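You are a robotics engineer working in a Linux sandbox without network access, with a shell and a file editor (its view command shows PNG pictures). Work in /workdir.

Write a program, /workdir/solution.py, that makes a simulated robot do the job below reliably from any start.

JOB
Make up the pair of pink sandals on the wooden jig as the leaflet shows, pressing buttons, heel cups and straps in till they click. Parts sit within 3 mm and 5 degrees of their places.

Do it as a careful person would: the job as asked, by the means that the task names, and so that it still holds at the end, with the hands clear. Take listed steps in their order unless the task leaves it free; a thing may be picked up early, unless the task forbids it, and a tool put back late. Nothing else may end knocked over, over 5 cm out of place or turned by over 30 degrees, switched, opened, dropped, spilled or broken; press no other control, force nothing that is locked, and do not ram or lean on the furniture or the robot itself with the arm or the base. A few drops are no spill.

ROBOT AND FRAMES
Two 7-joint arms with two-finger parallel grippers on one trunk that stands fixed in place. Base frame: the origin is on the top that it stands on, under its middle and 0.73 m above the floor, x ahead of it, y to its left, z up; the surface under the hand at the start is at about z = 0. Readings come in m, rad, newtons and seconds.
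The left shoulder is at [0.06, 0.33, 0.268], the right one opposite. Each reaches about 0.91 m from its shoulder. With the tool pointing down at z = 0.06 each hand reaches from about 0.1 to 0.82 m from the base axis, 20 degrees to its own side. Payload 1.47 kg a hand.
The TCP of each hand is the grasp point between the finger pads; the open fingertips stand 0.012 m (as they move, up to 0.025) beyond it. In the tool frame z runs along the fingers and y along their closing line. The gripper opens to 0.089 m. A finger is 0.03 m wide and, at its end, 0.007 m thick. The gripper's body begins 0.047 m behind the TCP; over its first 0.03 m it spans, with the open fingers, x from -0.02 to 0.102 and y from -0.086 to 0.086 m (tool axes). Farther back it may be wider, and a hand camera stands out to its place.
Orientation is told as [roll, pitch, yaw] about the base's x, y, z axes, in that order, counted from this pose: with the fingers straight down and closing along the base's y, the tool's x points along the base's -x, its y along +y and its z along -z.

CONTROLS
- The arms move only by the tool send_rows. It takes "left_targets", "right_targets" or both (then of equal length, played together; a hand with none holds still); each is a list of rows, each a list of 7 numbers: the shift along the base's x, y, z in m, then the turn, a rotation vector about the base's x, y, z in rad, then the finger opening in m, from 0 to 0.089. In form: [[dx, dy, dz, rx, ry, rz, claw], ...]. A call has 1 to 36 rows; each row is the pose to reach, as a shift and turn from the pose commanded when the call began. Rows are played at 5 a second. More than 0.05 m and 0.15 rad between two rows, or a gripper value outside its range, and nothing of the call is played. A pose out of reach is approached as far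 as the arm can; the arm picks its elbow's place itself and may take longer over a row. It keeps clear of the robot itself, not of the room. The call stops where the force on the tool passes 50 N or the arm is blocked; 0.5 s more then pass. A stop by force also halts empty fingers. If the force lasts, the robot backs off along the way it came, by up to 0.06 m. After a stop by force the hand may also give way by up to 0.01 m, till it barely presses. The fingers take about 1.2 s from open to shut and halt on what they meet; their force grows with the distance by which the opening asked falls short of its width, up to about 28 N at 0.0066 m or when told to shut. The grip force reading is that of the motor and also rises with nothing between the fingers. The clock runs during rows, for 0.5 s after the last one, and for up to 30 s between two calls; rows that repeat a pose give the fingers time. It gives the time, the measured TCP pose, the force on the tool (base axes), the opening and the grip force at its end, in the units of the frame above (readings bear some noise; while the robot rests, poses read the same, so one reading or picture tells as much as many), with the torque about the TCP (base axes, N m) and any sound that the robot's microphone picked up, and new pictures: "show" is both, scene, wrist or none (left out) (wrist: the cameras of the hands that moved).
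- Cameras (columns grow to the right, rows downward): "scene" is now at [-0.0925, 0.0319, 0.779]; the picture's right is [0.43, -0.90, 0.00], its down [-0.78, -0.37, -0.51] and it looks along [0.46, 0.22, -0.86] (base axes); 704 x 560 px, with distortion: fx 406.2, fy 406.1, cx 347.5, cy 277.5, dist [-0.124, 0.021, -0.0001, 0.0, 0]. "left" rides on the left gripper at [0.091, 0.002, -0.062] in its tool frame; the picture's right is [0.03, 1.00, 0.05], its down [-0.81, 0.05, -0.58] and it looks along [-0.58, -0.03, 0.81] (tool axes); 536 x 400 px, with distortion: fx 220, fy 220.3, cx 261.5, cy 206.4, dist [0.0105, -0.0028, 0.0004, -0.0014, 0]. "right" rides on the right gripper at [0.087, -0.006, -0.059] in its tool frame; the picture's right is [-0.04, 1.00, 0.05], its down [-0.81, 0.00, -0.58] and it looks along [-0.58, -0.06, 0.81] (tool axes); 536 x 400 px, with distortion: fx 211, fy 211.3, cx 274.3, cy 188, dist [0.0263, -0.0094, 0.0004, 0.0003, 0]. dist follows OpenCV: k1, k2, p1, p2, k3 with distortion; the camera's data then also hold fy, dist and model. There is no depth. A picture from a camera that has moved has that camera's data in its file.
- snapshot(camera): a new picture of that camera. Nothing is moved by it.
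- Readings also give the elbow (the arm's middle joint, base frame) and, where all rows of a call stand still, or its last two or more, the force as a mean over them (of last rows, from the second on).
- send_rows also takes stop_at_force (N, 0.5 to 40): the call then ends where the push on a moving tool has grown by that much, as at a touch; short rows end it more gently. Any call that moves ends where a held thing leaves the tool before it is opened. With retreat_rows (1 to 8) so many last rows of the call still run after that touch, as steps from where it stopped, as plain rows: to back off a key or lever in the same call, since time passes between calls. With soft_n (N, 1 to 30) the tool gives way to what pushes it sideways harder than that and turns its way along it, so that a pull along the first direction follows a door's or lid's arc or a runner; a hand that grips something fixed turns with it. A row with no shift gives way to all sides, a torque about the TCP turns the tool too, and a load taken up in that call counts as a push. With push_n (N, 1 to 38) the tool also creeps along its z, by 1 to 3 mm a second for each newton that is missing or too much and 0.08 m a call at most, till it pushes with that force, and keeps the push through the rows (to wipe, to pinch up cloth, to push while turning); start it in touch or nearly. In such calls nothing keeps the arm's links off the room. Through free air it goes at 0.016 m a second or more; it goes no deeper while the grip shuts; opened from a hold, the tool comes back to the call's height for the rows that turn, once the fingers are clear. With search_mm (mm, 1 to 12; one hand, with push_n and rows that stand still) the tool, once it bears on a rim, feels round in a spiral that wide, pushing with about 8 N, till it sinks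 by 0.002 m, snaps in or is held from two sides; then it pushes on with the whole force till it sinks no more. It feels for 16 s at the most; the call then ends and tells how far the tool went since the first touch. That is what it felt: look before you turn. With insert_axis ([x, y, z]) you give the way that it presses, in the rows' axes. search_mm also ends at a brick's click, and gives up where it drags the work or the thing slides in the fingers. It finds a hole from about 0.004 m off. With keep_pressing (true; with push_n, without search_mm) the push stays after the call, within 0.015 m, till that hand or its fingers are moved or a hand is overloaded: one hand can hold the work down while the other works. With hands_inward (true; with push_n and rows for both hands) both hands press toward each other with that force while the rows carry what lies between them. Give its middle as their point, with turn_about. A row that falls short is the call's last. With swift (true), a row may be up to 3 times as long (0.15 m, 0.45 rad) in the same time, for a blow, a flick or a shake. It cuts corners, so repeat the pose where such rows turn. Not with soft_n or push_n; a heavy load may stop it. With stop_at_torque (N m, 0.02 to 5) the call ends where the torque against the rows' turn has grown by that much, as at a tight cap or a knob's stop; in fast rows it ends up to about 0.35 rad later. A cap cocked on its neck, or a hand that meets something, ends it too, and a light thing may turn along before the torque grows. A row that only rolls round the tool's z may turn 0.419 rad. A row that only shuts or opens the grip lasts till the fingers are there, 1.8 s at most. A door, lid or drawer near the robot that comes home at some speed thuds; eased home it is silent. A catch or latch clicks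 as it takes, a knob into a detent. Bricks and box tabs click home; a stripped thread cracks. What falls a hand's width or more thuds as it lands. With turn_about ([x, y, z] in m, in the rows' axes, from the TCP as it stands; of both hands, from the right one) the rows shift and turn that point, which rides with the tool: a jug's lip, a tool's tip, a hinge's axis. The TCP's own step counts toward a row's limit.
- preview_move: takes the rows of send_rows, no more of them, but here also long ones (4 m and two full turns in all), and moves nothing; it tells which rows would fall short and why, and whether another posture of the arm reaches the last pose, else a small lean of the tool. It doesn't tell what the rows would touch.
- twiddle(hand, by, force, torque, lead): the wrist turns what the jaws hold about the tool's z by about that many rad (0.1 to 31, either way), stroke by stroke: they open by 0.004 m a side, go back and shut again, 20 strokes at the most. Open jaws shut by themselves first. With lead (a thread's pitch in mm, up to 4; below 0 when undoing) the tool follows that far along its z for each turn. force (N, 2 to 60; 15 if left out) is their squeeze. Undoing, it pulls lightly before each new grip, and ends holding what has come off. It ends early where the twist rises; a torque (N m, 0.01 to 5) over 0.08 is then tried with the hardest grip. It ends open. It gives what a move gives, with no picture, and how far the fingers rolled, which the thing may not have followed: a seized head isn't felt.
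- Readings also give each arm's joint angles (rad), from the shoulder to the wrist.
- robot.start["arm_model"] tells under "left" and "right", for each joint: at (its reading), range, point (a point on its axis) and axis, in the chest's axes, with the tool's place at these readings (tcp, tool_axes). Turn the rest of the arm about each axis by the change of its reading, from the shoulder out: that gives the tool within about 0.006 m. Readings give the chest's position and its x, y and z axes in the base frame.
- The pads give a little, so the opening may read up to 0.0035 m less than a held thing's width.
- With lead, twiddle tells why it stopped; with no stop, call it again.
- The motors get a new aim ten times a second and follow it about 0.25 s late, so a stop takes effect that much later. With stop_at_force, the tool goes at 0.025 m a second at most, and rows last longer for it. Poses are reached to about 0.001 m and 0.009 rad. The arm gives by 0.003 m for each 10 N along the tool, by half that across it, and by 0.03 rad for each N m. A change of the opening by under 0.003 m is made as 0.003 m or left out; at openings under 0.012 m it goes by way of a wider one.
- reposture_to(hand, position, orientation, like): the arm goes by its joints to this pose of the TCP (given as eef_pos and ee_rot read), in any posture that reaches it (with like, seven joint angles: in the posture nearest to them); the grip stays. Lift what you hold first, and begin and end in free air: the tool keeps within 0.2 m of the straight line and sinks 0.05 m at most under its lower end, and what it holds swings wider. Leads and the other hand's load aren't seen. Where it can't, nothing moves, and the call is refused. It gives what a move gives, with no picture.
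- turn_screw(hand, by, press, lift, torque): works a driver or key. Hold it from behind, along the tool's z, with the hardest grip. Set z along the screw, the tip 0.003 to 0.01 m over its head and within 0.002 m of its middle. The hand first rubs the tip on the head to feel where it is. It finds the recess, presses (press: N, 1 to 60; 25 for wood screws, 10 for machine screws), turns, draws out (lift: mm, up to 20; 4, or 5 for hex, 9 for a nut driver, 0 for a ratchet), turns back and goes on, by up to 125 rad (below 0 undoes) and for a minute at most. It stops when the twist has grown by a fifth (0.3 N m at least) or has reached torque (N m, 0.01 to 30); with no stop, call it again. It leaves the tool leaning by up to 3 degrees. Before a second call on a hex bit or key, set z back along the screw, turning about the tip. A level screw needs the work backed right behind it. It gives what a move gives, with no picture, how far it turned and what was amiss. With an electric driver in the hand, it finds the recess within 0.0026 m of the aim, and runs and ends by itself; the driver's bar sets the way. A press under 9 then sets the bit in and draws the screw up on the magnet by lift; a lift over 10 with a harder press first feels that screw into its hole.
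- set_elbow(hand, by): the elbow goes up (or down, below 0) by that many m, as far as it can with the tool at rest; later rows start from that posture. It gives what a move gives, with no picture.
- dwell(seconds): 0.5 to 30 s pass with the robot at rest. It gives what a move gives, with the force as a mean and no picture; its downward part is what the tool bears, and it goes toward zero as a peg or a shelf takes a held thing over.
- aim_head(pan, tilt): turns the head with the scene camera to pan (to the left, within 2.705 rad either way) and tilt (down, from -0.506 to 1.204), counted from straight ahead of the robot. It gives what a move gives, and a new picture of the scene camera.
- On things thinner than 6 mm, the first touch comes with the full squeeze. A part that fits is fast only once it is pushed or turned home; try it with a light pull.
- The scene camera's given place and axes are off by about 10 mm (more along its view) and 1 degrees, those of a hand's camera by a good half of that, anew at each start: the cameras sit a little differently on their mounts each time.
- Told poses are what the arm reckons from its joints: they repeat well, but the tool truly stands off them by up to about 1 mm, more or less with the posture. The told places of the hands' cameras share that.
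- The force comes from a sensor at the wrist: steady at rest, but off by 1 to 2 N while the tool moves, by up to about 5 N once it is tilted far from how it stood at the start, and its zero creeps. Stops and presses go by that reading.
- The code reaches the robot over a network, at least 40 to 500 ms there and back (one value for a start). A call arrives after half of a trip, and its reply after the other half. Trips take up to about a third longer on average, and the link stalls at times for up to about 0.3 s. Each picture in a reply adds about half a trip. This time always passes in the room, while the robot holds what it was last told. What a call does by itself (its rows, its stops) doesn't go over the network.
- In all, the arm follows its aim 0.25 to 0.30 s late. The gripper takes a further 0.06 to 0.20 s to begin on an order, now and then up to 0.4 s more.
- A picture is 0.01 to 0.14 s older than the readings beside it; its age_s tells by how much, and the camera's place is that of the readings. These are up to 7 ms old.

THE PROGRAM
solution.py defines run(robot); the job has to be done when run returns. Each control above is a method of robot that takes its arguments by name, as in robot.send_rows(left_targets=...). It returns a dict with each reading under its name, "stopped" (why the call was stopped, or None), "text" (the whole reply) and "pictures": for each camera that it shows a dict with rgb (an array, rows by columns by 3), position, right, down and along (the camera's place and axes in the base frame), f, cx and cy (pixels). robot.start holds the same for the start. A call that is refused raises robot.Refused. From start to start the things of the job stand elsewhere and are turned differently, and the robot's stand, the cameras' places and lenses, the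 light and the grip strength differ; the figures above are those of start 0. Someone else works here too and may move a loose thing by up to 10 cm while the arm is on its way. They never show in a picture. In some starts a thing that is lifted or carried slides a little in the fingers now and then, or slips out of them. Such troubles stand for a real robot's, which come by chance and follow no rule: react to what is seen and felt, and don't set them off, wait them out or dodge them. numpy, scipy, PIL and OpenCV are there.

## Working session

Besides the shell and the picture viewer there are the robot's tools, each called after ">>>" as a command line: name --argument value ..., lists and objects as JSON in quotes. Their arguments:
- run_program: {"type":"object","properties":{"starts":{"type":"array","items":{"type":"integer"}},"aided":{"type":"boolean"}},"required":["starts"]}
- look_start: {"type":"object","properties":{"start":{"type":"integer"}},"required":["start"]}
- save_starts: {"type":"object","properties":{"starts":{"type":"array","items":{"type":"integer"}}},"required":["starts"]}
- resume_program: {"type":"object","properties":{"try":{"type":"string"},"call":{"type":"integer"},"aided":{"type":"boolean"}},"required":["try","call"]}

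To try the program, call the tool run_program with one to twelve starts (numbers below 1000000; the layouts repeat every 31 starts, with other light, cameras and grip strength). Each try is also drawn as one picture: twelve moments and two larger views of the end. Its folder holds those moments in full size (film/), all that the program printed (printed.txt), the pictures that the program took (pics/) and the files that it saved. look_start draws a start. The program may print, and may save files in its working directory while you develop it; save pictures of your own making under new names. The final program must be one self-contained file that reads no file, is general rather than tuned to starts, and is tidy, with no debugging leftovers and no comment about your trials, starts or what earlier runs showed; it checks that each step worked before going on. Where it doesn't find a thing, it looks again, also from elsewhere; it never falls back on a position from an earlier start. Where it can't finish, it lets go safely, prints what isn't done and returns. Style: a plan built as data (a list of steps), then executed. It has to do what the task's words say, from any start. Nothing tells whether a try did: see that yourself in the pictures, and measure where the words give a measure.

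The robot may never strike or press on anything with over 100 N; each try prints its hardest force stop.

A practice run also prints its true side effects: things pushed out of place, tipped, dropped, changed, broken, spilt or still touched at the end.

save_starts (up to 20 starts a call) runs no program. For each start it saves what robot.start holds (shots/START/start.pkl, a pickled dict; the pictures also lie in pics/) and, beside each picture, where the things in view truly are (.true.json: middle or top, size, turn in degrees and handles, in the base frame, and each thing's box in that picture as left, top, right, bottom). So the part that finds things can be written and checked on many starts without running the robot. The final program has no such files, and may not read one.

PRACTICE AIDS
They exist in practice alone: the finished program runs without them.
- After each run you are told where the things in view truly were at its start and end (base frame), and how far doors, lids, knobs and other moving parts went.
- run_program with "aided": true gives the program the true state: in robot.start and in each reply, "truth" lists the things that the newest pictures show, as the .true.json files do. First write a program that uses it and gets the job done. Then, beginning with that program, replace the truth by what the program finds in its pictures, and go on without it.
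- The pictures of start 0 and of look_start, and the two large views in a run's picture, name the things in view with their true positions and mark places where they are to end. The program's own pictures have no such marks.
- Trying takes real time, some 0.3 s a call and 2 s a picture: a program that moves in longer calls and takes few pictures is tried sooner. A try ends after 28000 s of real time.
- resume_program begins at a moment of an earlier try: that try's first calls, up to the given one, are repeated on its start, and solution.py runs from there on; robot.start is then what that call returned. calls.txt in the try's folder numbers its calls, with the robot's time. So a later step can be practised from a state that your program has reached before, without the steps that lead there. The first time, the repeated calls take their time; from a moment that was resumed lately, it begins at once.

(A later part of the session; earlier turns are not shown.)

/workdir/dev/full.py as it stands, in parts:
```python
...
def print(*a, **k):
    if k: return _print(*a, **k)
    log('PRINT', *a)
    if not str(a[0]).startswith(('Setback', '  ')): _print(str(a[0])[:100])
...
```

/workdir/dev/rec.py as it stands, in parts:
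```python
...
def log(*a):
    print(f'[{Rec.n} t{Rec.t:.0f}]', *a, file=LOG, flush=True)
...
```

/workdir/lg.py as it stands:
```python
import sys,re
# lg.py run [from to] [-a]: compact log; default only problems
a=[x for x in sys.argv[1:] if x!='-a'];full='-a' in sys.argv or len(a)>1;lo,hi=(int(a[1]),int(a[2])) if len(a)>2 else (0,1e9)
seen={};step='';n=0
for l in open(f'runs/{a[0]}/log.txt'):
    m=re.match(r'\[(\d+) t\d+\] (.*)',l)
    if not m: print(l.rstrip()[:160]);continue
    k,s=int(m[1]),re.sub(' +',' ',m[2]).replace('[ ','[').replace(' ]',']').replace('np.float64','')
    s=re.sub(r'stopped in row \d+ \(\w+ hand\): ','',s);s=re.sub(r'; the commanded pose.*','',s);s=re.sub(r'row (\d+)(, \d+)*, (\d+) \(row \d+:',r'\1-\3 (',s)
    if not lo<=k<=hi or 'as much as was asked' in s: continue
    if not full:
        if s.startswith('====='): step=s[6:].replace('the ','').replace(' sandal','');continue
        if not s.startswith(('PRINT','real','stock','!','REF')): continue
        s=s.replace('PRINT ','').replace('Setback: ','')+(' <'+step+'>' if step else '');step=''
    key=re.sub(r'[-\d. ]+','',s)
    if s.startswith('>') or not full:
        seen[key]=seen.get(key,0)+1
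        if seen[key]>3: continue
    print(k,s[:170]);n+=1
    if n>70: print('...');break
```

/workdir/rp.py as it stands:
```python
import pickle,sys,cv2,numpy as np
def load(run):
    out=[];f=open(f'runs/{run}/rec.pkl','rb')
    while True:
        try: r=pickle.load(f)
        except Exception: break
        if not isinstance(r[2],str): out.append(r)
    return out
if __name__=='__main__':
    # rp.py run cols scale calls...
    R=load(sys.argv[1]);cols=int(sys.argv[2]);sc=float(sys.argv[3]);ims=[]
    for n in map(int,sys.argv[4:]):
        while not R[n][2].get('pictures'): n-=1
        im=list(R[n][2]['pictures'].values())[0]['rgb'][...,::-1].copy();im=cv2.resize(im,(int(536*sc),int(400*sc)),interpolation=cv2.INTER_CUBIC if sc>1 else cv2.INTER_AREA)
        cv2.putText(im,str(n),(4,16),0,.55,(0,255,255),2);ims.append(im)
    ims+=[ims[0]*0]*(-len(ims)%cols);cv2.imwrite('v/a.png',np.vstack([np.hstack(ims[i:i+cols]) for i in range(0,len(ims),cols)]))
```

```bash
cd /workdir && sed -n 1,260p src/70_work.py
```

```text
# ---------------------------------------------------------------- getting about and looking

# Places of a hand from which the whole bench is seen: bearing from the arm's stand (degrees), distance
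# from it (m), the hand's turn against that bearing and its lean (degrees).
LOOKOUTS = {"right": [(50, .38, 320, 15), (15, .32, 250, 30), (20, .34, 170, 25), (30, .38, 100, 30), (25, .3, 35, 15)],
            "left": [(45, .4, 325, 10), (15, .42, 320, 20), (-20, .42, 290, 5), (20, .42, 220, 30),
                     (45, .36, 160, 25), (35, .4, 100, 20), (30, .36, 40, 15)]}
CRUISING_HEIGHT = 0.32
SQUEEZES = {"outsole": 11 * MM, "footbed": 6 * MM}  # these soles are soft: a harder grip would narrow their holes
# First guesses of how far a part has slid between the fingers, in mm along the tool's x and z.
SLIDES = (0, 0), (6, 0), (-6, 0), (12, 0), (-12, 0), (0, 5), (0, -5), (0, -10)


def cheapest_path(costs, first, last):
    """The cheapest chain of neighbouring cells from one cell of an array to another."""
    cells = np.argwhere(np.ones_like(costs))
    a, b = KDTree(cells).query_pairs(1.8, output_type="ndarray").T
    steps = norm(cells[a] - cells[b], axis=1) * (costs.flat[a] + costs.flat[b])
    first, *path = (np.ravel_multi_index(cell, costs.shape) for cell in (first, last))
    before = sparse.csgraph.dijkstra(sparse.csr_matrix((steps, (a, b)), (costs.size,) * 2), False, first, True)[1]
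    while path[-1] != first:
        path.append(before[path[-1]])
    return tuple(cells[path[::-1]].T)


class Hold:
    """A part in the fingers; grip is the tool's pose in the part's frame."""

    def __init__(self, arm, part, width):
        self.arm, self.part, self.width = arm, part, width
        self.origin, self.losses, self.soft = part.pose, arm.losses, part.kind in SQUEEZES and width > 0.01
        self.grip = self.anchor = inv(part.pose) @ arm.pose

    @property
    def kept(self):
        """Whether the fingers, as far as they can feel, still hold the part."""
        filled = self.soft or max(self.width - 5 * MM, 1.2 * MM) < self.arm.opening < self.width + 3 * MM
        return filled and self.arm.squeeze > 0.6 and self.arm.losses == self.losses

    def measure(self, view):
        """Finds in the hand's picture how the part sits in the fingers, where it may have slid."""
        def fit(grip, x, z, slack):
            guess = view.tool @ frame((x * MM, 0, z * MM)) @ inv(grip)
            return Fit([view], part.shape, guess, scale, (*slack, 0.02 * (part.kind != "button"), 0),
                       axes=view.tool[:3, :3])

        part = self.part
        if not self.kept:
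            raise Setback(f"the {part.kind} has left the fingers")
        scale = part.scale * (1 - self.soft * (1 - self.arm.opening / self.width) * self.anchor[:3, 1] ** 2)
        steady = fit(self.anchor, 0, 0, (.0007, .001, .0004, .01, .015))
        slid = max((fit(self.grip, *slide, (.003, .001, .002, .02, .08)) for slide in SLIDES), key=lambda f: f.score)
        pixels = [view.project(apply(pose, part.shape.skin * scale)) for pose in (steady.pose, slid.pose)]
        note("held", part.kind, steady.score, slid.score, gap(inv(view.tool) @ steady.pose, inv(self.anchor)) * 1000)
        if slid.score > max(steady.score + 0.12, FAINT) and np.median(norm(np.subtract(*pixels), axis=1)) > 2:
            note("! slid", part.kind, steady.score, slid.score, gap(inv(view.tool) @ slid.pose, inv(self.anchor)) * 1000)
            self.anchor, steady = inv(slid.pose) @ view.tool, slid
        self.grip, part.pose = inv(steady.pose) @ view.tool, steady.pose
        view.free[cover(view, [part])] = 0

    def overhang(self, relief, pose):
        """How far over this pose the part has to stay for the hand to keep off what lies under it."""
        fingers, body = (apply(pose @ self.grip, points) for points in hand_points(self.width))
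        return max(relief.sunk(fingers, SNUG), relief.sunk(body, SNUG) + 4 * MM)


class Scout:
    """Takes the hands safely about the bench, and finds things on it."""

    def __init__(self, robot):
        self.robot, self.arms = robot, [Arm(robot, name) for name in ("left", "right")]
        self.bench = self.hold = self.busy = None
        self.surveys = 0

    def route(self, arm, goal, joints):
        """Legs to the goal: the way of the joints, drawn in and lifted as the things on the bench demand."""
        count = int(max(abs(joints - arm.joints).max() / 0.08, norm(gap(goal, arm.pose)[:3]) / 0.016)) + 3
        curve = np.array([arm.pose] + [arm.chain(q)[0] for q in np.linspace(arm.joints, joints, count)[1:-1]] + [goal])
        if self.bench is None:
            curve[:, 2, 3] = curve[:, 2, 3].clip(CRUISING_HEIGHT - 0.01)
            return [curve]
        part, points = None, np.vstack(hand_points(arm.opening) + hand_points(arm.claw))
        if self.hold:
            part = self.hold.part
            points = np.vstack([points, apply(inv(self.hold.grip), part.shape.skin[::5] * part.scale)])
        pulls, lifts = np.arange(-6, 16) * 0.016, np.arange(20) * 0.016
        poses = np.tile(curve[:, None, None], (1, len(pulls), len(lifts), 1, 1))
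        inward = unit((arm.shoulder - poses[..., :3, 3] + 0.1 * poses[..., :3, 2]) * (1, 1, 0))
        poses[..., :3, 3] += inward * pulls[:, None, None] + Z * lifts[:, None]
        swept = points @ poses[:, :, 0, :3, :3].swapaxes(2, 3) + poses[:, :, :1, :3, 3]
        relief = Relief(self.bench, part)
        wide, near = (relief.sunk(swept, margin)[..., None] - lifts for margin in (WIDE, NEAR))
        costs = np.interp(wide, (-0.035, -0.012, 0.02), (1, 4, 12)) + np.interp(near, (-0.008, 0, 0.1), (0, 100, 900))
        costs += np.interp(arm.intrusion(swept), (-0.05, -0.008, 0.01), (0, 3, 200))[..., None]
        costs += (4 * arm.strain(poses)).clip(0, 300)
        path = cheapest_path(costs, (0, 6, 0), (count - 1, 6, 0))
        return np.split(poses[path], np.flatnonzero(wide[path][:-1] > -0.015) + 1)

    def follow(self, arm, goal, joints):
        """Takes the route to the goal if the arm can follow it; tells whether it could."""
        if joints is None:
            return False
        legs = self.route(arm, goal, joints)
        if not arm.can_follow(*legs):
            return False
        if not arm.move(*legs, pace=0.03 if self.hold else 0.045):
            raise Setback(arm.stopped)
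        return True

    def travel(self, arm, goal):
        """Brings a hand to the goal; where that takes another posture, the arm changes it high over the bench."""
        joints = arm.posture(goal)
        if joints is None:
            raise Setback(f"a pose is beyond the {arm.name} arm's reach")
        if not self.follow(arm, goal, joints):
            here, there = (arm.aloft(pose, CRUISING_HEIGHT + 0.02) for pose in (arm.pose, goal))
            posture = arm.solve(there, joints)
            if posture is None or not self.follow(arm, here, arm.solve(here, arm.joints)):
                raise Setback(f"the {arm.name} arm finds no way up")
            arm.swing(there, posture)
            if not self.follow(arm, goal, joints):
                raise Setback(f"the {arm.name} arm finds no way down")

    def park(self, arm):
        """Takes a hand up and aside, but no farther from the jig than the other hand needs."""
        side = np.sign(arm.shoulder[1])
        aside = 0.75 - side * (arm.shoulder - self.bench.jig.middle)[1] if self.bench else 0
        roll = (bearing(-arm.pose[:3, 0]) - bearing(arm.pose[:3, 3] - arm.shoulder)) / DEG % 360
        heading = side * np.interp(aside, (0, 0.26), (0, 45))
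        self.travel(arm, arm.lookout(heading, 0.36, np.clip(roll, 50, 310), 0, CRUISING_HEIGHT))

    def go(self, arm, goal):
        """Brings a hand to the goal, with the other one out of the way."""
        if self.busy is not arm:
            self.park(self.arms[arm is self.arms[0]])
            self.busy = arm
        self.travel(arm, goal)

    def look_at(self, place, distance, count):
        """Pictures of a place from different sides."""
        relief, hand, options, views = Relief(self.bench), np.vstack(hand_points(WIDE_OPEN)), [], []
        for arm, yaw, lean in itertools.product(self.arms, np.arange(0, 360, 30) * DEG, np.array([35, 15, -10]) * DEG):
            tool = arm.facing(place, distance, yaw, lean)
            eye = apply(tool, arm.mount[:3, 3])
            clear = relief.sunk(apply(tool, hand), WIDE) < -0.02 and arm.intrusion(apply(tool, hand)) < -0.04
            if clear and arm.strain(tool) < 0.55 and relief.sunk(np.linspace(eye, place, 30)[:20], NEAR) < 0:
                options.append((arm, tool, unit(eye - place)))
        while options and len(views) < count:
            efforts = [arm.strain(tool) + 0.3 * norm(gap(tool, arm.pose)) + 0.7 * (arm is not self.busy) + tool[2, 2]
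                       for arm, tool, _ in options]
            arm, tool, side = options.pop(np.argmin(efforts))
            try:
                self.go(arm, tool)
            except Setback:
                continue
            arm.move(claw=WIDE_OPEN)
            views.append(arm.look())
            options = [option for option in options if option[2] @ side < np.cos(30 * DEG)]
        return views

    def survey(self):
        """Looks over the whole bench, calibrates the cameras and takes stock."""
        views, aside = [], (0, 12, -12)[self.surveys % 3]
        self.surveys += 1
        for arm in self.arms[::-1]:
            for heading, *rest in LOOKOUTS[arm.name]:
                self.go(arm, arm.lookout(heading + aside, *rest, CRUISING_HEIGHT))
                arm.move(claw=WIDE_OPEN)
                views.append(arm.look())
        self.take_in(views)
        places = [part.middle for part in self.bench.parts if part.kind in UPPERS or part.score < 0.65]
        places = np.array(places + [self.bench.jig.middle])
        while len(places):
            near = norm(places - places[places[:, 1].argmax()], axis=1) < 0.16
            views += self.look_at(places[near].mean(0), 0.23, 2)
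            places = places[~near]
        self.take_in(views)

    def take_in(self, views):
        spots = calibrate(self.arms, views)
        fitted = [part for part in self.bench.parts if part.seat] if self.bench else []
        bench = Bench(self.bench.jig if fitted else find_jig(views, *WORK_AREA, spots), fitted)
        bench.take_stock(views, *WORK_AREA)
        bench.chart(views, spots, self.arms)
        self.bench = bench
        note("stock", bench.table, bench.scale * 175, bench.missing, [(p.kind, round(p.score, 2)) for p in bench.parts if p.score < .6])

    def seek(self, part, place):
        """Looks for a part that isn't where it was thought to be, first around the given place."""
        if part in self.bench.parts:
            self.bench.parts.remove(part)
        place, views = np.r_[place[:2], self.bench.table + 0.015], []
        for distance, reach in ((0.22, 0.2), (0.34, 0.4)):
            views += self.look_at(place, distance, 3)
            if len(views) > 1:
                self.bench.take_stock(views, place[:2] - reach, place[:2] + reach)
            if (part.kind, part.side) not in self.bench.missing:
                return


# ---------------------------------------------------------------- the work

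Seat = namedtuple("Seat", "kind sandal base place")  # the place is in mm, in the frame of the base

# How high over its seat, in mm, each kind of part first meets it.
LEADS = {"outsole": PIN_HEIGHT, "midsole": 28, "footbed": 15.3, "button": 6.5, **dict.fromkeys(UPPERS, TAB_DEPTH)}
# The offsets, in mm, at which a part is offered to its seat till it goes in.
FEELERS = (0, 0), (1.2, 0), (-1.2, 0), (0, 1.2), (0, -1.2), (2.5, 0), (-2.5, 0)
# How each snapping part is pressed: the fingers' opening and the spot between their tips, in mm.
PRESSES = {"button": (0, (0, 0, 9.7)), "heel cup": (34, (13, 0, 31.8)),
           **{kind: (0, (0, 0, strap["top"])) for kind, strap in STRAPS.items()}}


class Maker(Scout):
    """Fits the parts."""

    def __init__(self, robot):
        super().__init__(robot)
        self.mishaps, self.offers, self.silences = [], Counter(), Counter()

    def base(self, seat):
        return next(part for part in self.bench.parts + [self.bench.jig]
                    if part.kind == seat.base and part.side in (0, seat.sandal))

    def pose_of(self, seat):
        return self.base(seat).pose @ frame(np.multiply(seat.place, (1, seat.sandal, 1)) * MM * self.bench.scale)

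    def misfit(self, part, seat):
        """How far a part's farthest point is off the seat; sideways, where the jig leaves play, it counts half."""
        points = part.shape.solid * part.scale
        return min(norm((apply(pose, points) - apply(self.pose_of(seat), points)) * (.5, .5, 1), axis=1).max()
                   for pose in twins(part, part.pose, 15))

    def choose(self, seat):
        """A loose part for the seat: one that lies on the jig, or else the one farthest toward its side."""
        for last in (False, True):
            loose = [part for part in self.bench.parts
                     if part.kind == seat.kind and part.side in (0, seat.sandal) and not part.seat]
            if loose:
                return max(loose, key=lambda part: (self.bench.on_jig(part), part.middle[1] * seat.sandal))
            if not last:
                self.survey()
        raise Setback(f"no loose {seat.kind} is to be seen")

    def place(self, seat):
        """Brings a part onto its seat."""
        part = self.choose(seat)
        for _ in range(5):
            if self.misfit(part, seat) < 3 * MM:
                part.seat = seat
                return
            transfer = Planner(self.bench, self.arms, part, self.mishaps).transfer(self.pose_of(seat))
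            if transfer is None:
                self.seek(part, part.middle)
                raise Setback(f"the fingers have no room at the {part.kind}")
            note("transfer", part.kind, transfer.arm.name, transfer.final, transfer.cost, part.middle, transfer.target[:3, 3], transfer.width,
                 np.arccos(-(transfer.pose @ transfer.grip)[2, 2]) / DEG, np.arccos(-(transfer.target @ transfer.grip)[2, 2] * .9999999) / DEG)
            self.mishaps.append((transfer.arm, transfer.pose @ transfer.grip))
            self.pick(part, transfer)
            self.mishaps.pop()
```

```bash
cd /workdir && sed -n 261,440p src/70_work.py; cat src/90_run.py
```

```text
            if transfer.final:
                self.insert(seat, inv(self.pose_of(seat)) @ transfer.target)
                return
            self.set_down(transfer.target)
        raise Setback(f"the {part.kind} didn't come to lie as needed")

    def verify(self, arm, part, least, slack=1):
        """Checks in a new picture that the part is about where it is thought to be, and measures it."""
        if not self.bench.confirm([arm.look()], part, least, slack):
            self.seek(part, part.middle)
            raise Setback(f"the {part.kind} wasn't where it was expected")

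    def pick(self, part, transfer):
        arm, part.pose = transfer.arm, transfer.pose
        arm.claw = min(transfer.width + 0.03, WIDE_OPEN) if transfer.width > 0.021 else WIDE_OPEN
        self.go(arm, raised(part.pose @ transfer.grip, HOVER))
        self.verify(arm, part, LIKELY)
        tool = part.pose @ transfer.grip
        if not arm.can_follow(tool):
            raise Setback(f"the {arm.name} arm can't get down to the {part.kind}")
        arm.move(claw=transfer.width + 2 * PLAY)
        arm.move(raised(tool, HOVER), raised(tool, 0.02), pace=0.02)
        arm.move(tool, pace=0.005, stop_at_force=6)
        note("down", gap(arm.pose, tool) * 1000, arm.force)
        if norm(gap(arm.pose, tool)[:3]) > 3 * MM:
            raise Setback(f"the fingers met something beside the {part.kind}")
        arm.move(claw=transfer.width - SQUEEZES.get(part.kind, 8 * MM))
        arm.move()
        note("grip", transfer.width * 1000, arm.opening * 1000, arm.force)
        hold = Hold(arm, part, transfer.width)
        if not hold.kept:
            raise Setback(f"the fingers didn't close on the {part.kind}")
        self.hold = hold
        self.carry(raised(arm.pose, 0.012), pace=0.006)
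        self.carry(raised(tool, 0.035))
        self.hold.measure(arm.look())

    def carry(self, *legs, pace=0.015):
        if not self.hold.arm.move(*legs, pace=pace):
            raise Setback(self.hold.arm.stopped)

    def release(self):
        """Opens the fingers, lifts them off and notes where the part was left."""
        hold, arm, self.hold = self.hold, self.hold.arm, None
        hold.part.pose = arm.pose @ inv(hold.grip)
        arm.move(arm.pose)
        arm.move(claw=hold.width + 2 * PLAY)
        arm.move(raised(arm.pose, 0.012), raised(arm.pose, 0.05), pace=0.012, rest=1)

    def set_down(self, pose):
        """Puts the held part down on the bare top in this pose."""
        hold, arm = self.hold, self.hold.arm
        self.go(arm, raised(pose @ hold.grip, 0.035))
        hold.measure(arm.look())
        tool, lowest = pose @ hold.grip, max(hold.overhang(Relief(self.bench, hold.part), pose), -2 * MM)
        self.carry(raised(tool, lowest + 0.009))
        arm.move(raised(tool, lowest), pace=0.0015, stop_at_force=3)
        note("set", lowest * 1000, gap(arm.pose, tool) * 1000, arm.force)
        self.release()
        hold.part.pose = pose
        self.verify(arm, hold.part, LIKELY)

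    def over(self, seat, twist, height, aside=(0, 0)):
        """The tool's pose that holds the part over the seat; twist is the part's pose against the seat's own."""
        return raised(self.pose_of(seat) @ frame(np.r_[aside, 0] * MM) @ twist @ self.hold.grip, height)

    def sight(self, seat, twist):
        """Measures the seat past the held part; a sole hides it, so it is looked at from both sides."""
        hold, arm, base, views = self.hold, self.hold.arm, self.base(seat), []
        asides = [self.over(seat, twist, 0.06, (0, 80 * side * seat.sandal)) for side in SIDES]
        for tool in asides if seat.kind in SOLES else [self.over(seat, twist, 0.033)]:
            if arm.posture(tool) is not None:
                self.go(arm, tool)
                views.append(arm.look())
                hold.measure(views[-1])
        if not self.bench.confirm(views, base, FAINT, 0.4):
            raise Setback(f"the {base.kind} isn't to be seen where it was")

    def offer(self, seat, twist, aside):
        """Lowers the held part toward the seat, a little aside of it; tells whether it went in."""
        hold, arm, part = self.hold, self.hold.arm, self.hold.part
        lead, sole = LEADS[part.kind] * MM * part.scale, part.kind in SOLES
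        start = self.over(seat, twist, lead + 0.004)
        self.carry(at_height(start, max(arm.pose[2, 3], start[2, 3])), start)
        hold.measure(view := arm.look())
        if not sole:
            self.bench.confirm([view], self.base(seat), LIKELY, 0.2)
        lowest = max(-MM if sole else 1.5 * MM, hold.overhang(Relief(self.bench, part), self.pose_of(seat) @ twist))
        if lowest > lead - 3.5 * MM:
            raise Setback(f"the {part.kind} has slid too deep between the fingers")
        arm.settle(self.over(seat, twist, lead + 0.002, aside))
        feet, height = np.array([(x * MM * sole, 0, 0) for x, _ in DOWELS]), lead
        for _ in range(3):
            through = arm.shift(Z * (self.over(seat, twist, lowest)[2, 3] - arm.pose[2, 3]), pace=0.002,
                                stop_at_force=4 if hold.soft else 7)
            if sole:
                hold.measure(arm.look())
            before, height = height, apply(inv(self.pose_of(seat)) @ arm.pose @ inv(hold.grip), feet)[:, 2].max()
            note("push", part.kind, lowest * 1000, height * 1000, gap(arm.pose, self.over(seat, twist, 0))[:3] * 1000, arm.force)
            if through or not lowest + 2.2 * MM < height < before - MM:
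                break
        return height < max(lowest + 2.2 * MM, lead - 6 * MM) or not hold.kept

    def insert(self, seat, twist):
        """Sets the held part on the seat, and checks it there."""
        arm, part, clicks = self.hold.arm, self.hold.part, self.hold.arm.clicks
        self.sight(seat, twist)
        for number in range(len(FEELERS)):
            self.offers[seat] += number > 0
            aside = FEELERS[self.offers[seat] % len(FEELERS) if number else 0]
            if self.offer(seat, twist, aside) or arm.clicks > clicks:
                break
            note("! miss", part.kind, aside)
        else:
            raise Setback(f"the {part.kind} didn't go onto its seat")
        self.release()
        part.clicked = arm.clicks > clicks
        self.verify(arm, part, FAINT, 3)
        note("seated", self.misfit(part, seat) * 1000, gap(part.pose, self.pose_of(seat) @ twist) * 1000)
        if self.misfit(part, seat) > (3 if part.kind in SOLES else 4.5) * MM:
            self.seek(part, part.middle)
            raise Setback(f"the {part.kind} doesn't sit on its seat")
        part.seat = seat

    def press(self, seat):
        """Presses the part on the seat with the fingertips, harder and harder, till it clicks."""
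        part, (opening, spot) = self.bench.on(seat), PRESSES[seat.kind]
        opening, spot = opening * MM * part.scale, np.array(spot) * MM * part.scale
        options = [(arm, pose @ frame(spot + Z * fingertip(opening), rot(Z * yaw) @ DOWN))
                   for arm in self.arms for pose in twins(part, self.pose_of(seat)) for yaw in (0, np.pi)]
        arm, touch = min(options, key=lambda option: norm(gap(option[1], option[0].pose)) + option[0].strain(option[1]))
        arm.claw = opening
        self.go(arm, raised(touch, 0.015))
        arm.move(claw=opening, rest=2)
        arm.settle(raised(touch, 0.005))
        zero, clicks, inward = arm.force, arm.clicks, unit((arm.shoulder - touch[:3, 3]) * (1, 1, 0))
        arm.shift(-Z * 0.006, pace=0.003)
        for force in (10, 17, 24, 30, 35, 39, 43):
            note("press", gap(arm.pose, touch)[:3] * 1000, arm.force - zero)
            if arm.clicks > clicks:
                break
            push = np.clip(force - (arm.force - zero)[2], 0, 10) * GIVE
            drift = (gap(arm.pose, touch)[:3] - 0.5 * GIVE * (arm.force - zero)) * (1, 1, 0)
            arm.shift(push * (0.5 * inward - Z) - 0.7 * drift, pace=0.0015)
        self.silences[seat] += arm.clicks == clicks and arm.pose[2, 3] < touch[2, 3] + MM
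        part.clicked = arm.clicks > clicks or self.silences[seat] > 2
        if not arm.move(raised(touch, 0.002), raised(touch, 0.02), pace=0.008):
            arm.move(raised(touch, 0.02), pace=0.008)
        if not part.clicked:
            self.seek(part, part.middle)
            raise Setback(f"the {part.kind} didn't click")
        part.pose = min(twins(part, self.pose_of(seat)), key=lambda pose: norm(pose - part.pose))

    def recover(self):
        """Frees the hands after a setback: a part still held is put back, a lost one is looked for."""
        hold, arm = self.hold, self.busy
        if hold is None:
            if arm and arm.pose[2, 3] < 0.07:
                arm.move(claw=max(arm.claw, arm.opening + 2 * PLAY * (arm.claw < arm.opening - 2 * MM)))
                arm.move(raised(arm.pose, 0.05), pace=0.015)
            return
        try:
            if hold.kept:
                self.set_down(hold.origin)
        finally:
            if self.hold:
                if hold.kept:
                    arm.move(at_height(arm.pose, self.bench.table + 0.03), pace=0.004, stop_at_force=3)
                self.release()
                self.seek(hold.part, hold.part.middle)


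# ---------------------------------------------------------------- the plan

Step = namedtuple("Step", "action seat")

# The leaflet, picture by picture: the part, the layers that it goes on, and its places on the left sandal.
LEAFLET = [("outsole", ["jig"], [(0, SANDAL_OFFSET)]),
           ("midsole", ["outsole"], [(0, 0)]),
           ("footbed", ["outsole", "midsole"], [(0, 0)]),
           ("button", ["footbed"], DOWELS),
           ("heel cup", ["footbed"], DOWELS[:1]),
           ("buckle strap", ["footbed"], [STRAPS["buckle strap"]["at"]]),
           ("flower strap", ["footbed"], [STRAPS["flower strap"]["at"]])]
PLAN = [Step(action, Seat(kind, sandal, layers[0], (*place, sum(THICKNESS[layer] for layer in layers))))
        for kind, layers, places in LEAFLET for sandal in SIDES for place in places
        for action in (["place"] if kind in SOLES else ["place", "press"])]
ATTEMPTS = 10


def describe(step):
    return f"{step.action} the {step.seat.kind} of the {'left' if step.seat.sandal == LEFT else 'right'} sandal"


def open_steps(bench):
    """The steps of the plan that are still to do."""
    parts = {part.seat: part for part in bench.parts} if bench else {}
    return [step for step in PLAN if step.seat not in parts or (step.action == "press" and not parts[step.seat].clicked)]


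def run(robot):
    maker, attempts = Maker(robot), Counter()

    def attempt(action, *arguments):
        try:
            action(*arguments)
        except (Setback, robot.Refused) as setback:
            print(f"Setback: {setback}")
            return False
        return True

    while (steps := open_steps(maker.bench)) and attempts[steps[0]] < ATTEMPTS:
        attempts[steps[0]] += 1
        note("=====", describe(steps[0]))
        if maker.bench is None:
            attempt(maker.survey)
        elif not attempt(getattr(maker, steps[0].action), steps[0].seat):
            attempt(maker.recover)
    for arm in maker.arms:
        attempt(maker.park, arm)
    print("Not done: " + "; ".join(map(describe, steps)) if steps else "Both sandals are made up.")
```

```bash
cd /workdir && for s in 94 120; do echo "== $s"; python lg.py 024_start$s; grep -n "force" runs/024_start$s/log.txt | grep -v "as much as was asked" | cut -c1-250 | head; done
```

```text
== 94
52 the jig isn't to be seen <place outsole of left>
106 the jig isn't to be seen <place outsole of left>
160 stock -0.004 183.479 Counter() [('button', (0.59)), ('button', (0.57))] <place outsole of left>
217 stock -0.004 183.986 Counter() [('flower strap', (0.6))]
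234 the held thing left the tool <place outsole of left>
343 the outsole doesn't sit on its seat <place outsole of right>
439 ! slid footbed 0.387 0.859 [2.79 0.3 4.39 2.77 -38.41 9.97] <place footbed of right>
476 ! miss button (0, 0) <place button of left>
482 ! miss button (1.2, 0)
561 ! miss button (0, 0) <place button of right>
565 ! miss button (1.2, 0)
569 ! miss button (-1.2, 0)
703 ! slid heel cup 0.503 0.753 [-2.71 0.29 3.76 -1.62 -19.66 6.91] <place heel cup of right>
708 ! slid heel cup 0.591 0.797 [2.21 -0.25 -3.07 1.06 16. -6.71]
739 the buckle strap has left the fingers <place buckle strap of left>
789 the held thing left the tool <place buckle strap of left>
894 ! slid buckle strap 0.355 0.482 [-4.8 -1.62 0.1 45.93 0.24 -35.34] <place buckle strap of right>
1075 Both sandals are made up. <press flower strap of right>
1075 real 1656.5882861614227 cpu 118.388770064
219:[594 t734]   > stopped in row 3 (left hand): the force on the tool passed its limit at 128 N (the readings are from after the stop); the commanded pose is now the measured one
== 120
52 stock -0.005 178.779 Counter() [('buckle strap', (0.6)), ('button', (0.6)), ('buckle strap', (0.59)), ('button', (0.59)), ('heel cup', (0.59)), ('heel cup', (0.57))] <pla
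88 stock -0.005 178.539 Counter() [('button', (0.59)), ('heel cup', (0.58)), ('buckle strap', (0.55)), ('buckle strap', (0.52))]
232 ! miss footbed (0, 0) <place footbed of left>
239 ! miss footbed (1.2, 0)
247 ! miss footbed (-1.2, 0)
254 ! miss footbed (0, 1.2)
267 ! slid footbed 0.517 0.908 [-0.02 -1.7 -4.69 2.69 -80.17 -9.68]
273 the footbed didn't go onto its seat
323 the footbed doesn't sit on its seat <place footbed of left>
346 ! miss footbed (0, 0) <place footbed of left>
406 the fingers didn't close on the button <place button of left>
417 the fingers didn't close on the button <place button of left>
428 the fingers didn't close on the button <place button of left>
589 ! miss button (0, 0) <place button of left>
597 ! miss button (1.2, 0)
605 ! miss button (-1.2, 0)
676 the held thing left the tool <place button of right>
885 the flower strap has left the fingers <place flower strap of left>
968 the held thing left the tool <place flower strap of right>
1019 the fingers have no room at the flower strap <place flower strap of right>
1071 stock -0.005 178.539 Counter() [('heel cup', (0.58)), ('buckle strap', (0.55)), ('buckle strap', (0.52)), ('flower strap', (0.42))] <place flower strap of right>
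1079 stock -0.005 178.539 Counter() [('heel cup', (0.58)), ('buckle strap', (0.55)), ('buckle strap', (0.52)), ('flower strap', (0.43))]
1079 the fingers have no room at the flower strap
1132 stock -0.005 178.539 Counter({('flower strap', 0): 1}) [('heel cup', (0.58)), ('buckle strap', (0.55)), ('buckle strap', (0.52))] <place flower strap of right>
1140 stock -0.005 178.539 Counter({('flower strap', 0): 1}) [('heel cup', (0.58)), ('buckle strap', (0.55)), ('buckle strap', (0.52))]
1140 no loose flower strap is to be seen
1193 stock -0.005 178.539 Counter() [('heel cup', (0.58)), ('buckle strap', (0.55)), ('buckle strap', (0.52)), ('flower strap', (0.58))] <place flower strap of right>
1205 stock -0.005 178.539 Counter({('flower strap', 0): 1}) [('heel cup', (0.58)), ('buckle strap', (0.55)), ('buckle strap', (0.52))]
1205 no loose flower strap is to be seen
1258 stock -0.005 178.539 Counter() [('heel cup', (0.58)), ('buckle strap', (0.55)), ('buckle strap', (0.52)), ('flower strap', (0.52))] <place flower strap of right>
1266 stock -0.005 178.539 Counter() [('heel cup', (0.58)), ('buckle strap', (0.55)), ('buckle strap', (0.52)), ('flower strap', (0.44))]
1266 the fingers have no room at the flower strap
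1319 stock -0.005 178.539 Counter({('flower strap', 0): 1}) [('heel cup', (0.58)), ('buckle strap', (0.55)), ('buckle strap', (0.52))] <place flower strap of right>
1327 stock -0.005 178.539 Counter({('flower strap', 0): 1}) [('heel cup', (0.58)), ('buckle strap', (0.55)), ('buckle strap', (0.52))]
1327 no loose flower strap is to be seen
1380 stock -0.005 178.539 Counter({('flower strap', 0): 1}) [('heel cup', (0.58)), ('buckle strap', (0.55)), ('buckle strap', (0.52))] <place flower strap of right>
1388 stock -0.005 178.539 Counter() [('heel cup', (0.58)), ('buckle strap', (0.55)), ('buckle strap', (0.52)), ('flower strap', (0.58))]
1399 the flower strap wasn't where it was expected
1460 stock -0.005 178.539 Counter() [('heel cup', (0.58)), ('buckle strap', (0.55)), ('buckle strap', (0.52))]
1460 the fingers have no room at the flower strap
1525 Not done: place the flower strap of the right sandal; press the flower strap of the right sandal
1525 real 2364.7793657779694 cpu 382.411636959
233:[482 t629]   > stopped in row 1 (left hand): the force on the tool passed its limit at 50 N (the readings are from after the stop); the commanded pose is now the measured one
```

```bash
cd /workdir && python lg.py 024_start94 572 610; echo; python lg.py 024_start120 465 490; python - <<'E'
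from rp import load
import numpy as np
np.set_printoptions(suppress=True,precision=4,linewidth=200)
R=load('024_start94')
for n in range(574,600):
    nm,kw,r=R[n]
    if nm=='send_rows':
        rows=kw.get('left_targets') or kw.get('right_targets')
        print(n,len(rows),np.array(rows[-1]),{k:v for k,v in kw.items() if 'targets' not in k},r['left_eef_pos'],r['left_ft_force'],r['left_width'],r.get('heard'),str(r['stopped'])[:30])
    else: print(n,nm)
E
```

```text
573 push button 1.5 6.335 [0.56 1.3 6.34] [-0.1 -1. 0.6]
573 ! miss button (0, 1.2)
575 held button 0.808 0.914 [-0.53 0.17 -0.12 -0.25 5.61 0.]
575 confirm footbed 0.82 172 [0.05 -0.11 -0. -0. 0. -0.62] vs truth [-0.1 -0.33 0.22] 0
578 push button 1.5 2.427 [0.14 -0.7 2.44] [0. -0.3 0.6]
582 confirm button 0.628 30 [0.42 0.4 -0.68 -3.82 8.76 -0.] vs truth [-0.14 -0.32 0.52] 0
582 seated 1.904 [0.52 -0.35 1.75 -5.97 10.51 1.16]
582 ===== press the button of the right sandal
589 press [0.54 -0.19 1.59] [-2.4 0.6 6.4]
590 press [0.44 -0.09 1.49] [-0.3 0.5 8.]
591 press [0.54 -0.09 1.29] [-2. -0.2 16.2]
592 press [0.24 0.01 1.19] [0. -0.9 18.5]
593  > heard: snap
593 press [-0.16 -0.08 0.39] [0.9 -0.1 24.4]
594  > the force on the tool passed its limit at 128 N (the readings are from after the stop)
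595 ===== place the button of the right sandal
595 transfer button right False 3.116 [0.19 0.25 0.] [0.41 0.15 -0.] 0.024 29.184 30.0
600 confirm button 0.628 33 [-0.97 0.54 -0.06 -0.36 -0.95 -0.] vs truth [-1.07 0.45 0.85] 0
604 down [-0.68 -0.4 0.08 1.61 -2.17 2.51] [-0.2 -0.4 0.2]
606 grip 24.181 24.0 [-0.3 -0.1 0.5]
609 held button 0.717 0.739 [-0.1 0.22 -0.05 -0.67 -1.71 0.]

466 confirm button 0.45 27 [-1.83 0.04 -0.05 0.21 0.06 0.] vs truth [-0.56 1.18 4.86] 0
470 down [-0.05 0.5 -0.16 -0.32 1.22 -5.41] [0.6 0.1 -0.7]
472 grip 23.465 15.6 [1.1 -0.5 3.6]
472 PRINT Setback: the fingers didn't close on the button
474 ===== place the button of the left sandal
474 transfer button left True 3.225 [0.3 0.47 0.] [0.42 0.32 0.04] 0.023 0.211 1.764
477 confirm button 0.512 27 [-1.71 -0.26 -0. -0.09 0.01 -0.] vs truth [-1.27 1.92 4.85] 0
481 down [-0.21 -0.38 0.26 3.56 0.16 0.63] [0.6 -0.2 -0.2]
482  > the force on the tool passed its limit at 50 N (the readings are from after the stop)
483 grip 23.465 15.6 [1. -0.2 2.2]
483 PRINT Setback: the fingers didn't close on the button
485 ===== place the button of the left sandal
485 transfer button right False 3.897 [0.29 0.46 0.] [0.4 0.07 -0.01] 0.023 45.148 45.0
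490 confirm button 0.842 29 [-0.47 -1.16 -0.06 0.23 -0.11 -0.] vs truth [0.26 0.76 4.8] 0
574 2 [-0.0006 -0.0017  0.0047  0.0015 -0.0001 -0.0005  0.0162] {} [0.3141, 0.5845, 0.319] [-0.2, 0.6, -0.4] 0.0 None None
575 snapshot
576 1 [ 0.0004 -0.0008 -0.0017 -0.0003 -0.0004 -0.0012  0.0162] {} [0.3141, 0.5845, 0.3191] [-0.3, 0.5, -0.3] 0.0 None None
577 1 [-0.0001  0.0003  0.      0.      0.      0.      0.0162] {} [0.3142, 0.5845, 0.3191] [-0.3, 0.5, -0.4] 0.0 None None
578 5 [ 0.      0.     -0.008   0.      0.      0.      0.0162] {'stop_at_force': 7} [0.3141, 0.5845, 0.3191] [-0.3, 0.5, -0.2] 0.0 None stopped in row 5 (right hand):
579 1 [ 0.     -0.0001  0.0002  0.      0.      0.      0.0162] {} [0.3141, 0.5845, 0.319] [-0.3, 0.7, -0.4] 0.0 None None
580 1 [0.     0.     0.     0.     0.     0.     0.0342] {} [0.3141, 0.5845, 0.319] [-0.3, 0.5, -0.4] 0.0 None None
581 6 [0.     0.     0.05   0.     0.     0.     0.0342] {} [0.3141, 0.5845, 0.3191] [-0.4, 0.5, -0.3] 0.0 None None
582 snapshot
583 preview_move
584 18 [ 0.0287 -0.7024  0.1969  0.0096  0.0062 -1.4376  0.0342] {} [0.3142, 0.5843, 0.3191] [-0.3, 0.5, -0.3] 0.0 None None
585 preview_move
586 10 [ 0.0709 -0.3057 -0.2269 -0.0003 -0.0024 -0.0618  0.    ] {} [0.3847, 0.2785, 0.0916] [-0.4, 0.2, -0.5] 0.0 None None
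587 3 [0. 0. 0. 0. 0. 0. 0.] {} [0.385, 0.279, 0.0921] [-0.2, 0.5, -0.3] 0.0 None None
588 1 [-0.0001  0.0001 -0.0096  0.0017  0.0003  0.0019  0.    ] {} [0.3852, 0.2789, 0.0826] [-0.4, 0.4, -0.4] 0.0 None None
589 3 [ 0.     0.    -0.006  0.     0.     0.     0.   ] {} [0.3854, 0.2789, 0.0794] [-2.8, 1.0, 6.0] 0.0 None None
590 2 [-0.0014  0.0003 -0.0014  0.      0.      0.      0.    ] {} [0.3853, 0.279, 0.0793] [-0.7, 0.9, 7.6] 0.0 None None
591 3 [-0.0021  0.0004 -0.0036  0.      0.      0.      0.    ] {} [0.3854, 0.279, 0.0791] [-2.4, 0.2, 15.8] 0.0 None None
592 3 [-0.0022  0.0003 -0.0031  0.      0.      0.      0.    ] {} [0.3851, 0.2791, 0.079] [-0.4, -0.5, 18.1] 0.0 None None
593 4 [-0.0021  0.0002 -0.004   0.      0.      0.      0.    ] {} [0.3847, 0.279, 0.0782] [0.5, 0.3, 24.0] 0.0 snap None
594 6 [ 0.0078 -0.0012  0.0332  0.0009  0.0001  0.0012  0.    ] {} [0.3851, 0.2798, 0.0785] [-2.2, 0.5, 3.4] 0.0 None stopped in row 3 (left hand): 
595 3 [-0.0011 -0.0005  0.0207  0.0046  0.0054  0.0039  0.    ] {} [0.3844, 0.2796, 0.0984] [-0.3, 0.5, -0.5] 0.0 None None
596 preview_move
597 10 [-0.0701  0.3051  0.2213  0.002  -0.0011  0.94    0.    ] {} [0.3151, 0.5847, 0.3189] [-0.1, 0.4, -0.4] 0.0 None None
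598 preview_move
599 19 [-0.2167  0.6764 -0.2332 -0.4796  0.4145 -2.2016  0.0542] {} [0.3151, 0.5847, 0.3191] [-0.2, 0.4, -0.4] 0.0 None None
```

```bash
cd /workdir && python - <<'E'
from rp import load
import numpy as np
np.set_printoptions(suppress=True,precision=4,linewidth=200)
R=load('024_start94')
for n in range(586,597):
    nm,kw,r=R[n]
    if nm=='send_rows':
        rows=kw.get('left_targets') or kw.get('right_targets')
        print(n,r['t'],r['left_joint angles'],r['left_ee_rot'],r['left_wrist_torque'],r['left_gripper_force'])
print(np.array(R[594][1]['left_targets']))
print(R[594][2]['text'])
print(R[593][2]['text'])
R=load('024_start120')
for n in range(478,485):
    nm,kw,r=R[n]
    if nm=='send_rows':
        rows=kw.get('left_targets') or kw.get('right_targets')
        print(n,len(rows),np.array(rows[-1]),{k:v for k,v in kw.items() if 'targets' not in k},r['left_eef_pos'],r['left_ft_force'],r['left_width'],r['left_gripper_force'],r.get('heard'),str(r['stopped'])[:30])
E
ls runs/024_start94 runs/024_start94/film; sed -n 590,597p runs/024_start94/calls.txt | cut -c1-250
```

```text
586 724.6 [0.026, -0.232, 0.136, 2.726, 0.058, 0.644, 1.71] [0.002, -0.003, -1.545] [-0.01, -0.05, -0.01] 22.4
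587 725.9 [0.026, -0.234, 0.134, 2.726, 0.061, 0.644, 1.705] [0.004, -0.005, -1.545] [-0.04, -0.03, -0.01] 22.7
588 726.8 [0.024, -0.204, 0.136, 2.733, 0.058, 0.607, 1.707] [0.002, -0.005, -1.545] [-0.04, -0.06, -0.01] 22.8
589 728.0 [0.023, -0.192, 0.138, 2.735, 0.056, 0.593, 1.709] [0.004, -0.005, -1.545] [-0.03, 0.04, 0.0] 21.8
590 729.1 [0.023, -0.195, 0.138, 2.74, 0.056, 0.586, 1.709] [0.009, -0.007, -1.545] [-0.03, -0.01, 0.0] 21.7
591 730.6 [0.023, -0.194, 0.14, 2.74, 0.051, 0.586, 1.714] [0.009, -0.002, -1.545] [-0.03, 0.02, -0.02] 22.1
592 731.8 [0.023, -0.199, 0.14, 2.745, 0.052, 0.578, 1.714] [0.014, -0.003, -1.545] [-0.1, -0.06, -0.01] 21.5
593 733.4 [0.023, -0.201, 0.141, 2.754, 0.052, 0.567, 1.714] [0.02, -0.004, -1.545] [-0.03, -0.03, 0.0] 21.5
594 734.5 [0.021, -0.192, 0.138, 2.74, 0.056, 0.585, 1.709] [0.007, -0.005, -1.543] [-0.04, -0.03, -0.03] 22.7
595 735.8 [0.023, -0.253, 0.138, 2.719, 0.056, 0.674, 1.712] [-0.002, 0.0, -1.543] [-0.03, -0.04, -0.02] 22.9
[[ 0.0026 -0.0004  0.0051  0.0003  0.      0.0004  0.    ]
 [ 0.0052 -0.0008  0.0101  0.0006  0.0001  0.0008  0.    ]
 [ 0.0078 -0.0012  0.0152  0.0009  0.0001  0.0012  0.    ]
 [ 0.0078 -0.0012  0.0212  0.0009  0.0001  0.0012  0.    ]
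 [ 0.0078 -0.0012  0.0272  0.0009  0.0001  0.0012  0.    ]
 [ 0.0078 -0.0012  0.0332  0.0009  0.0001  0.0012  0.    ]]
t: 734.5
left_eef_pos: [0.3851, 0.2798, 0.0785]
left_ee_rot: [0.007, -0.005, -1.543]
left_ft_force: [-2.2, 0.5, 3.4]
left_wrist_torque: [-0.04, -0.03, -0.03]
left_width: 0.0
left_gripper_force: 22.7
left_joint angles: [0.021, -0.192, 0.138, 2.74, 0.056, 0.585, 1.709]
left_elbow: [0.0552, 0.3228, 0.5659]
right_eef_pos: [0.407, -0.4262, 0.3202]
right_ee_rot: [0.002, 0.0, -1.14]
right_ft_force: [0.1, -0.2, 0.0]
right_wrist_torque: [0.05, 0.01, -0.01]
right_width: 0.034
right_gripper_force: 0.1
right_joint angles: [0.038, -0.421, -0.251, 2.171, -0.103, 1.381, -2.173]
right_elbow: [-0.013, -0.346, 0.556]
left joints allow a turn about the tool's z of: [5.585, -1.396]
chest position: [0.0001, 0.0001, 0.2679]
chest axes: [[1.0, 0.0, 0.0001], [0.0, 1.0, 0.0], [-0.0001, 0.0, 1.0]]
head pan, tilt: [0.368, 1.011]
stops so far: 1, the hardest at 128 N
stopped in row 3 (left hand): the force on the tool passed its limit at 128 N (the readings are from after the stop); the commanded pose is now the measured one
t: 733.4
left_eef_pos: [0.3847, 0.279, 0.0782]
left_ee_rot: [0.02, -0.004, -1.545]
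left_ft_force: [0.5, 0.3, 24.0]
left_wrist_torque: [-0.03, -0.03, 0.0]
left_width: 0.0
left_gripper_force: 21.5
left_joint angles: [0.023, -0.201, 0.141, 2.754, 0.052, 0.567, 1.714]
left_elbow: [0.053, 0.3228, 0.566]
right_eef_pos: [0.4069, -0.4263, 0.3203]
right_ee_rot: [0.002, 0.0, -1.14]
right_ft_force: [0.0, -0.3, -0.1]
right_wrist_torque: [0.06, 0.0, -0.01]
right_width: 0.034
right_gripper_force: 0.0
right_joint angles: [0.038, -0.421, -0.251, 2.171, -0.103, 1.381, -2.173]
right_elbow: [-0.013, -0.346, 0.556]
left joints allow a turn about the tool's z of: [4.887, -1.396]
chest position: [-0.0, -0.0, 0.2679]
chest axes: [[1.0, 0.0, 0.0003], [0.0, 1.0, 0.0002], [-0.0003, -0.0002, 1.0]]
head pan, tilt: [0.368, 1.011]
heard: snap
479 1 [ 0.      0.      0.     -0.     -0.      0.      0.0335] {} [0.295, 0.4652, 0.0867] [0.3, -0.2, -0.5] 0.0339 0.0 None None
480 4 [-0.0017 -0.0002 -0.0399  0.0013  0.0011  0.0004  0.0335] {} [0.2933, 0.4656, 0.0469] [0.7, -0.2, -0.8] 0.0339 0.0 None None
481 4 [ 0.     -0.0001 -0.02   -0.001  -0.0003 -0.0001  0.0335] {'stop_at_force': 6} [0.2932, 0.4647, 0.0272] [0.6, -0.2, -0.2] 0.0339 0.0 None None
482 1 [0.     0.     0.     0.     0.     0.     0.0155] {} [0.2941, 0.4652, 0.0291] [1.2, -0.3, 2.4] 0.0195 0.1 None stopped in row 1 (left hand): 
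483 1 [0.     0.     0.     0.     0.     0.     0.0155] {} [0.2936, 0.4649, 0.0288] [1.0, -0.2, 2.2] 0.0156 0.1 None None
484 1 [0.     0.     0.     0.     0.     0.     0.0156] {} [0.2936, 0.4649, 0.0288] [0.9, -0.2, 2.3] 0.0156 0.0 None None
runs/024_start94:
calls.txt
film
film.png
log.txt
pics
printed.txt
rec.pkl
solution.py

runs/024_start94/film:
00_0s.png
01_35s.png
02_93s.png
03_132s.png
04_227s.png
05_335s.png
06_514s.png
07_702s.png
08_866s.png
09_1012s.png
10_1249s.png
11_1409s.png
590 729.1 s send_rows
591 730.6 s send_rows
592 731.8 s send_rows
593 733.4 s send_rows
594 734.5 s send_rows
595 735.8 s send_rows
596 739.5 s preview_move
597 743.0 s send_rows
```

```bash
cd /workdir && grep -n "passed its limit\|blocked" runs/*/log.txt | cut -c1-170; echo; cat runs/024_start94/printed.txt; python - <<'E'
import glob,re
# false "left the tool" after presses: which kinds
from collections import Counter
c=Counter();n=Counter()
for f in sorted(glob.glob('runs/0[12]*/log.txt')):
    step=''
    for l in open(f):
        if '=====' in l:
            step=' '.join(l.split('=====')[1].split()[:3]); n[step]+=1
        if 'left the tool' in l and '>' in l and step.startswith('press'): c[step]+=1
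print(c);print({k:v for k,v in n.items() if k.startswith('press')})
E
```

```text
runs/006_start27/log.txt:115:[156 t222]   > stops so far: 1, the hardest at 50 N | stopped in row 1 (left hand): the force on the tool passed its limit at 50 N (the readi
runs/024_start120/log.txt:233:[482 t629]   > stopped in row 1 (left hand): the force on the tool passed its limit at 50 N (the readings are from after the stop); the comm
runs/024_start94/log.txt:219:[594 t734]   > stopped in row 3 (left hand): the force on the tool passed its limit at 128 N (the readings are from after the stop); the comm

Both sandals are made up.
Counter({'press the heel': 20})
{'press the button': 54, 'press the heel': 27, 'press the buckle': 25, 'press the flower': 21}
```

```bash
cd /workdir && cp solution.py /tmp/sol_dev.py && python - <<'E'
from rp import load
R=load('024_start94')
rows=R[594][1]['left_targets']
open('solution.py','w').write(f'''
def run(robot):
    r=robot.send_rows(left_targets={rows!r}, show="wrist")
    print(r['t'],r['stopped'],r['left_eef_pos'],r['left_ft_force'])
''')
E
```

```text
(no output)
```

>>> resume_program --try "024_start94" --call 593 --aided true

```text
start 94: the program ran to its end; ended at 735 s after 1 calls; force stops 0; side effects: none; picture: runs/025_start94/film.png
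truly, at the start (base frame, m): left black outsole middle [0.365, 0.506, 0.016], turned -3.0 degrees; left cork midsole middle [0.256, -0.053, 0.003], turned -176.0 degrees; left cream footbed middle [0.459, 0.723, 0.001], turned -17.0 degrees; right black outsole middle [0.291, 0.192, 0.016], turned -11.0 degrees; right cork midsole middle [0.346, 0.08, 0.003], turned -3.0 degrees; right cream footbed middle [0.433, 0.602, 0.001], turned 141.0 degrees; teal cushion button middle [0.27, 0.397, 0.001], turned 48.0 degrees; teal cushion button middle [0.19, 0.251, 0.001], turned 32.0 degrees; pink heel cup middle [0.564, 0.503, 0.023], turned -9.0 degrees; pink buckle strap middle [0.646, 0.606, 0.024], turned 14.0 degrees; pink flower strap middle [0.6, 0.681, 0.023], turned -9.0 degrees; teal cushion button middle [0.178, 0.131, 0.001], turned -163.0 degrees; teal cushion button middle [0.293, 0.44, 0.001], turned 129.0 degrees; pink heel cup middle [0.262, 0.287, 0.018], turned 168.0 degrees; pink buckle strap middle [0.641, 0.033, 0.006], turned 33.0 degrees; pink flower strap middle [0.622, -0.081, 0.007], turned 141.0 degrees
truly, at the end (base frame, m): left black outsole middle [0.466, 0.393, 0.03], turned -9.0 degrees; left cork midsole middle [0.466, 0.393, 0.028], turned -9.0 degrees; left cream footbed middle [0.466, 0.392, 0.039], turned -9.0 degrees; right black outsole middle [0.446, 0.269, 0.03], turned -10.0 degrees; right cork midsole middle [0.446, 0.269, 0.028], turned -9.0 degrees; right cream footbed middle [0.446, 0.27, 0.039], turned -9.0 degrees; teal cushion button middle [0.485, 0.39, 0.049], turned 124.0 degrees; teal cushion button middle [0.19, 0.251, 0.001], turned 32.0 degrees; teal cushion button middle [0.385, 0.279, 0.049], turned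 73.0 degrees; teal cushion button middle [0.406, 0.402, 0.049], turned -148.0 degrees; pink heel cup middle [0.262, 0.287, 0.018], turned 168.0 degrees; pink buckle strap middle [0.641, 0.033, 0.006], turned 33.0 degrees; pink flower strap middle [0.622, -0.081, 0.007], turned 141.0 degrees; finisher leaflet middle [0.556, -0.482, 0.134], turned -99.0 degrees; sandal leaflet middle [0.689, 0.308, 0.134], turned -101.0 degrees; steel flange middle [0.249, -0.377, 0.002], turned -72.0 degrees
735.2 None [0.3848, 0.279, 0.0982] [-0.3, 0.4, -0.7]
```

```bash
cd /workdir && cat > solution.py <<'E'
import numpy as np
def run(robot):
    rng=np.random.default_rng(0)
    up=np.array([[0.0026,-0.0004,0.0051],[0.0052,-0.0008,0.0101],[0.0078,-0.0012,0.0152]])
    def rows(a): return [[*map(float,p),0,0,0,0.0] for p in a]
    r=robot.send_rows(left_targets=rows(up))
    home=np.array(r['left_eef_pos']);print(r['stopped'],home)
    n=0;F=[]
    for k in range(150):
        d=home-np.array(r['left_eef_pos'])+np.r_[rng.normal(0,.0004,2),0]
        r=robot.send_rows(left_targets=rows([d,d-up[2]*.25,d-up[2]*.5,d-up[2]*.75,d-up[2]]))
        F.append(r['left_ft_force'][2])
        if r['stopped']:
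            n+=1
            if n<12: print(k,'down',r['stopped'][:90])
            r=robot.send_rows(left_targets=rows([[0,0,.004]]));continue
        r=robot.send_rows(left_targets=rows(up))
        if r['stopped']:
            n+=1
            if n<12: print(k,'up',r['stopped'][:90])
            r=robot.send_rows(left_targets=rows([[0,0,.004]]))
    print(n,np.percentile(F,[0,50,100]))
E
```

```text
(no output)
```

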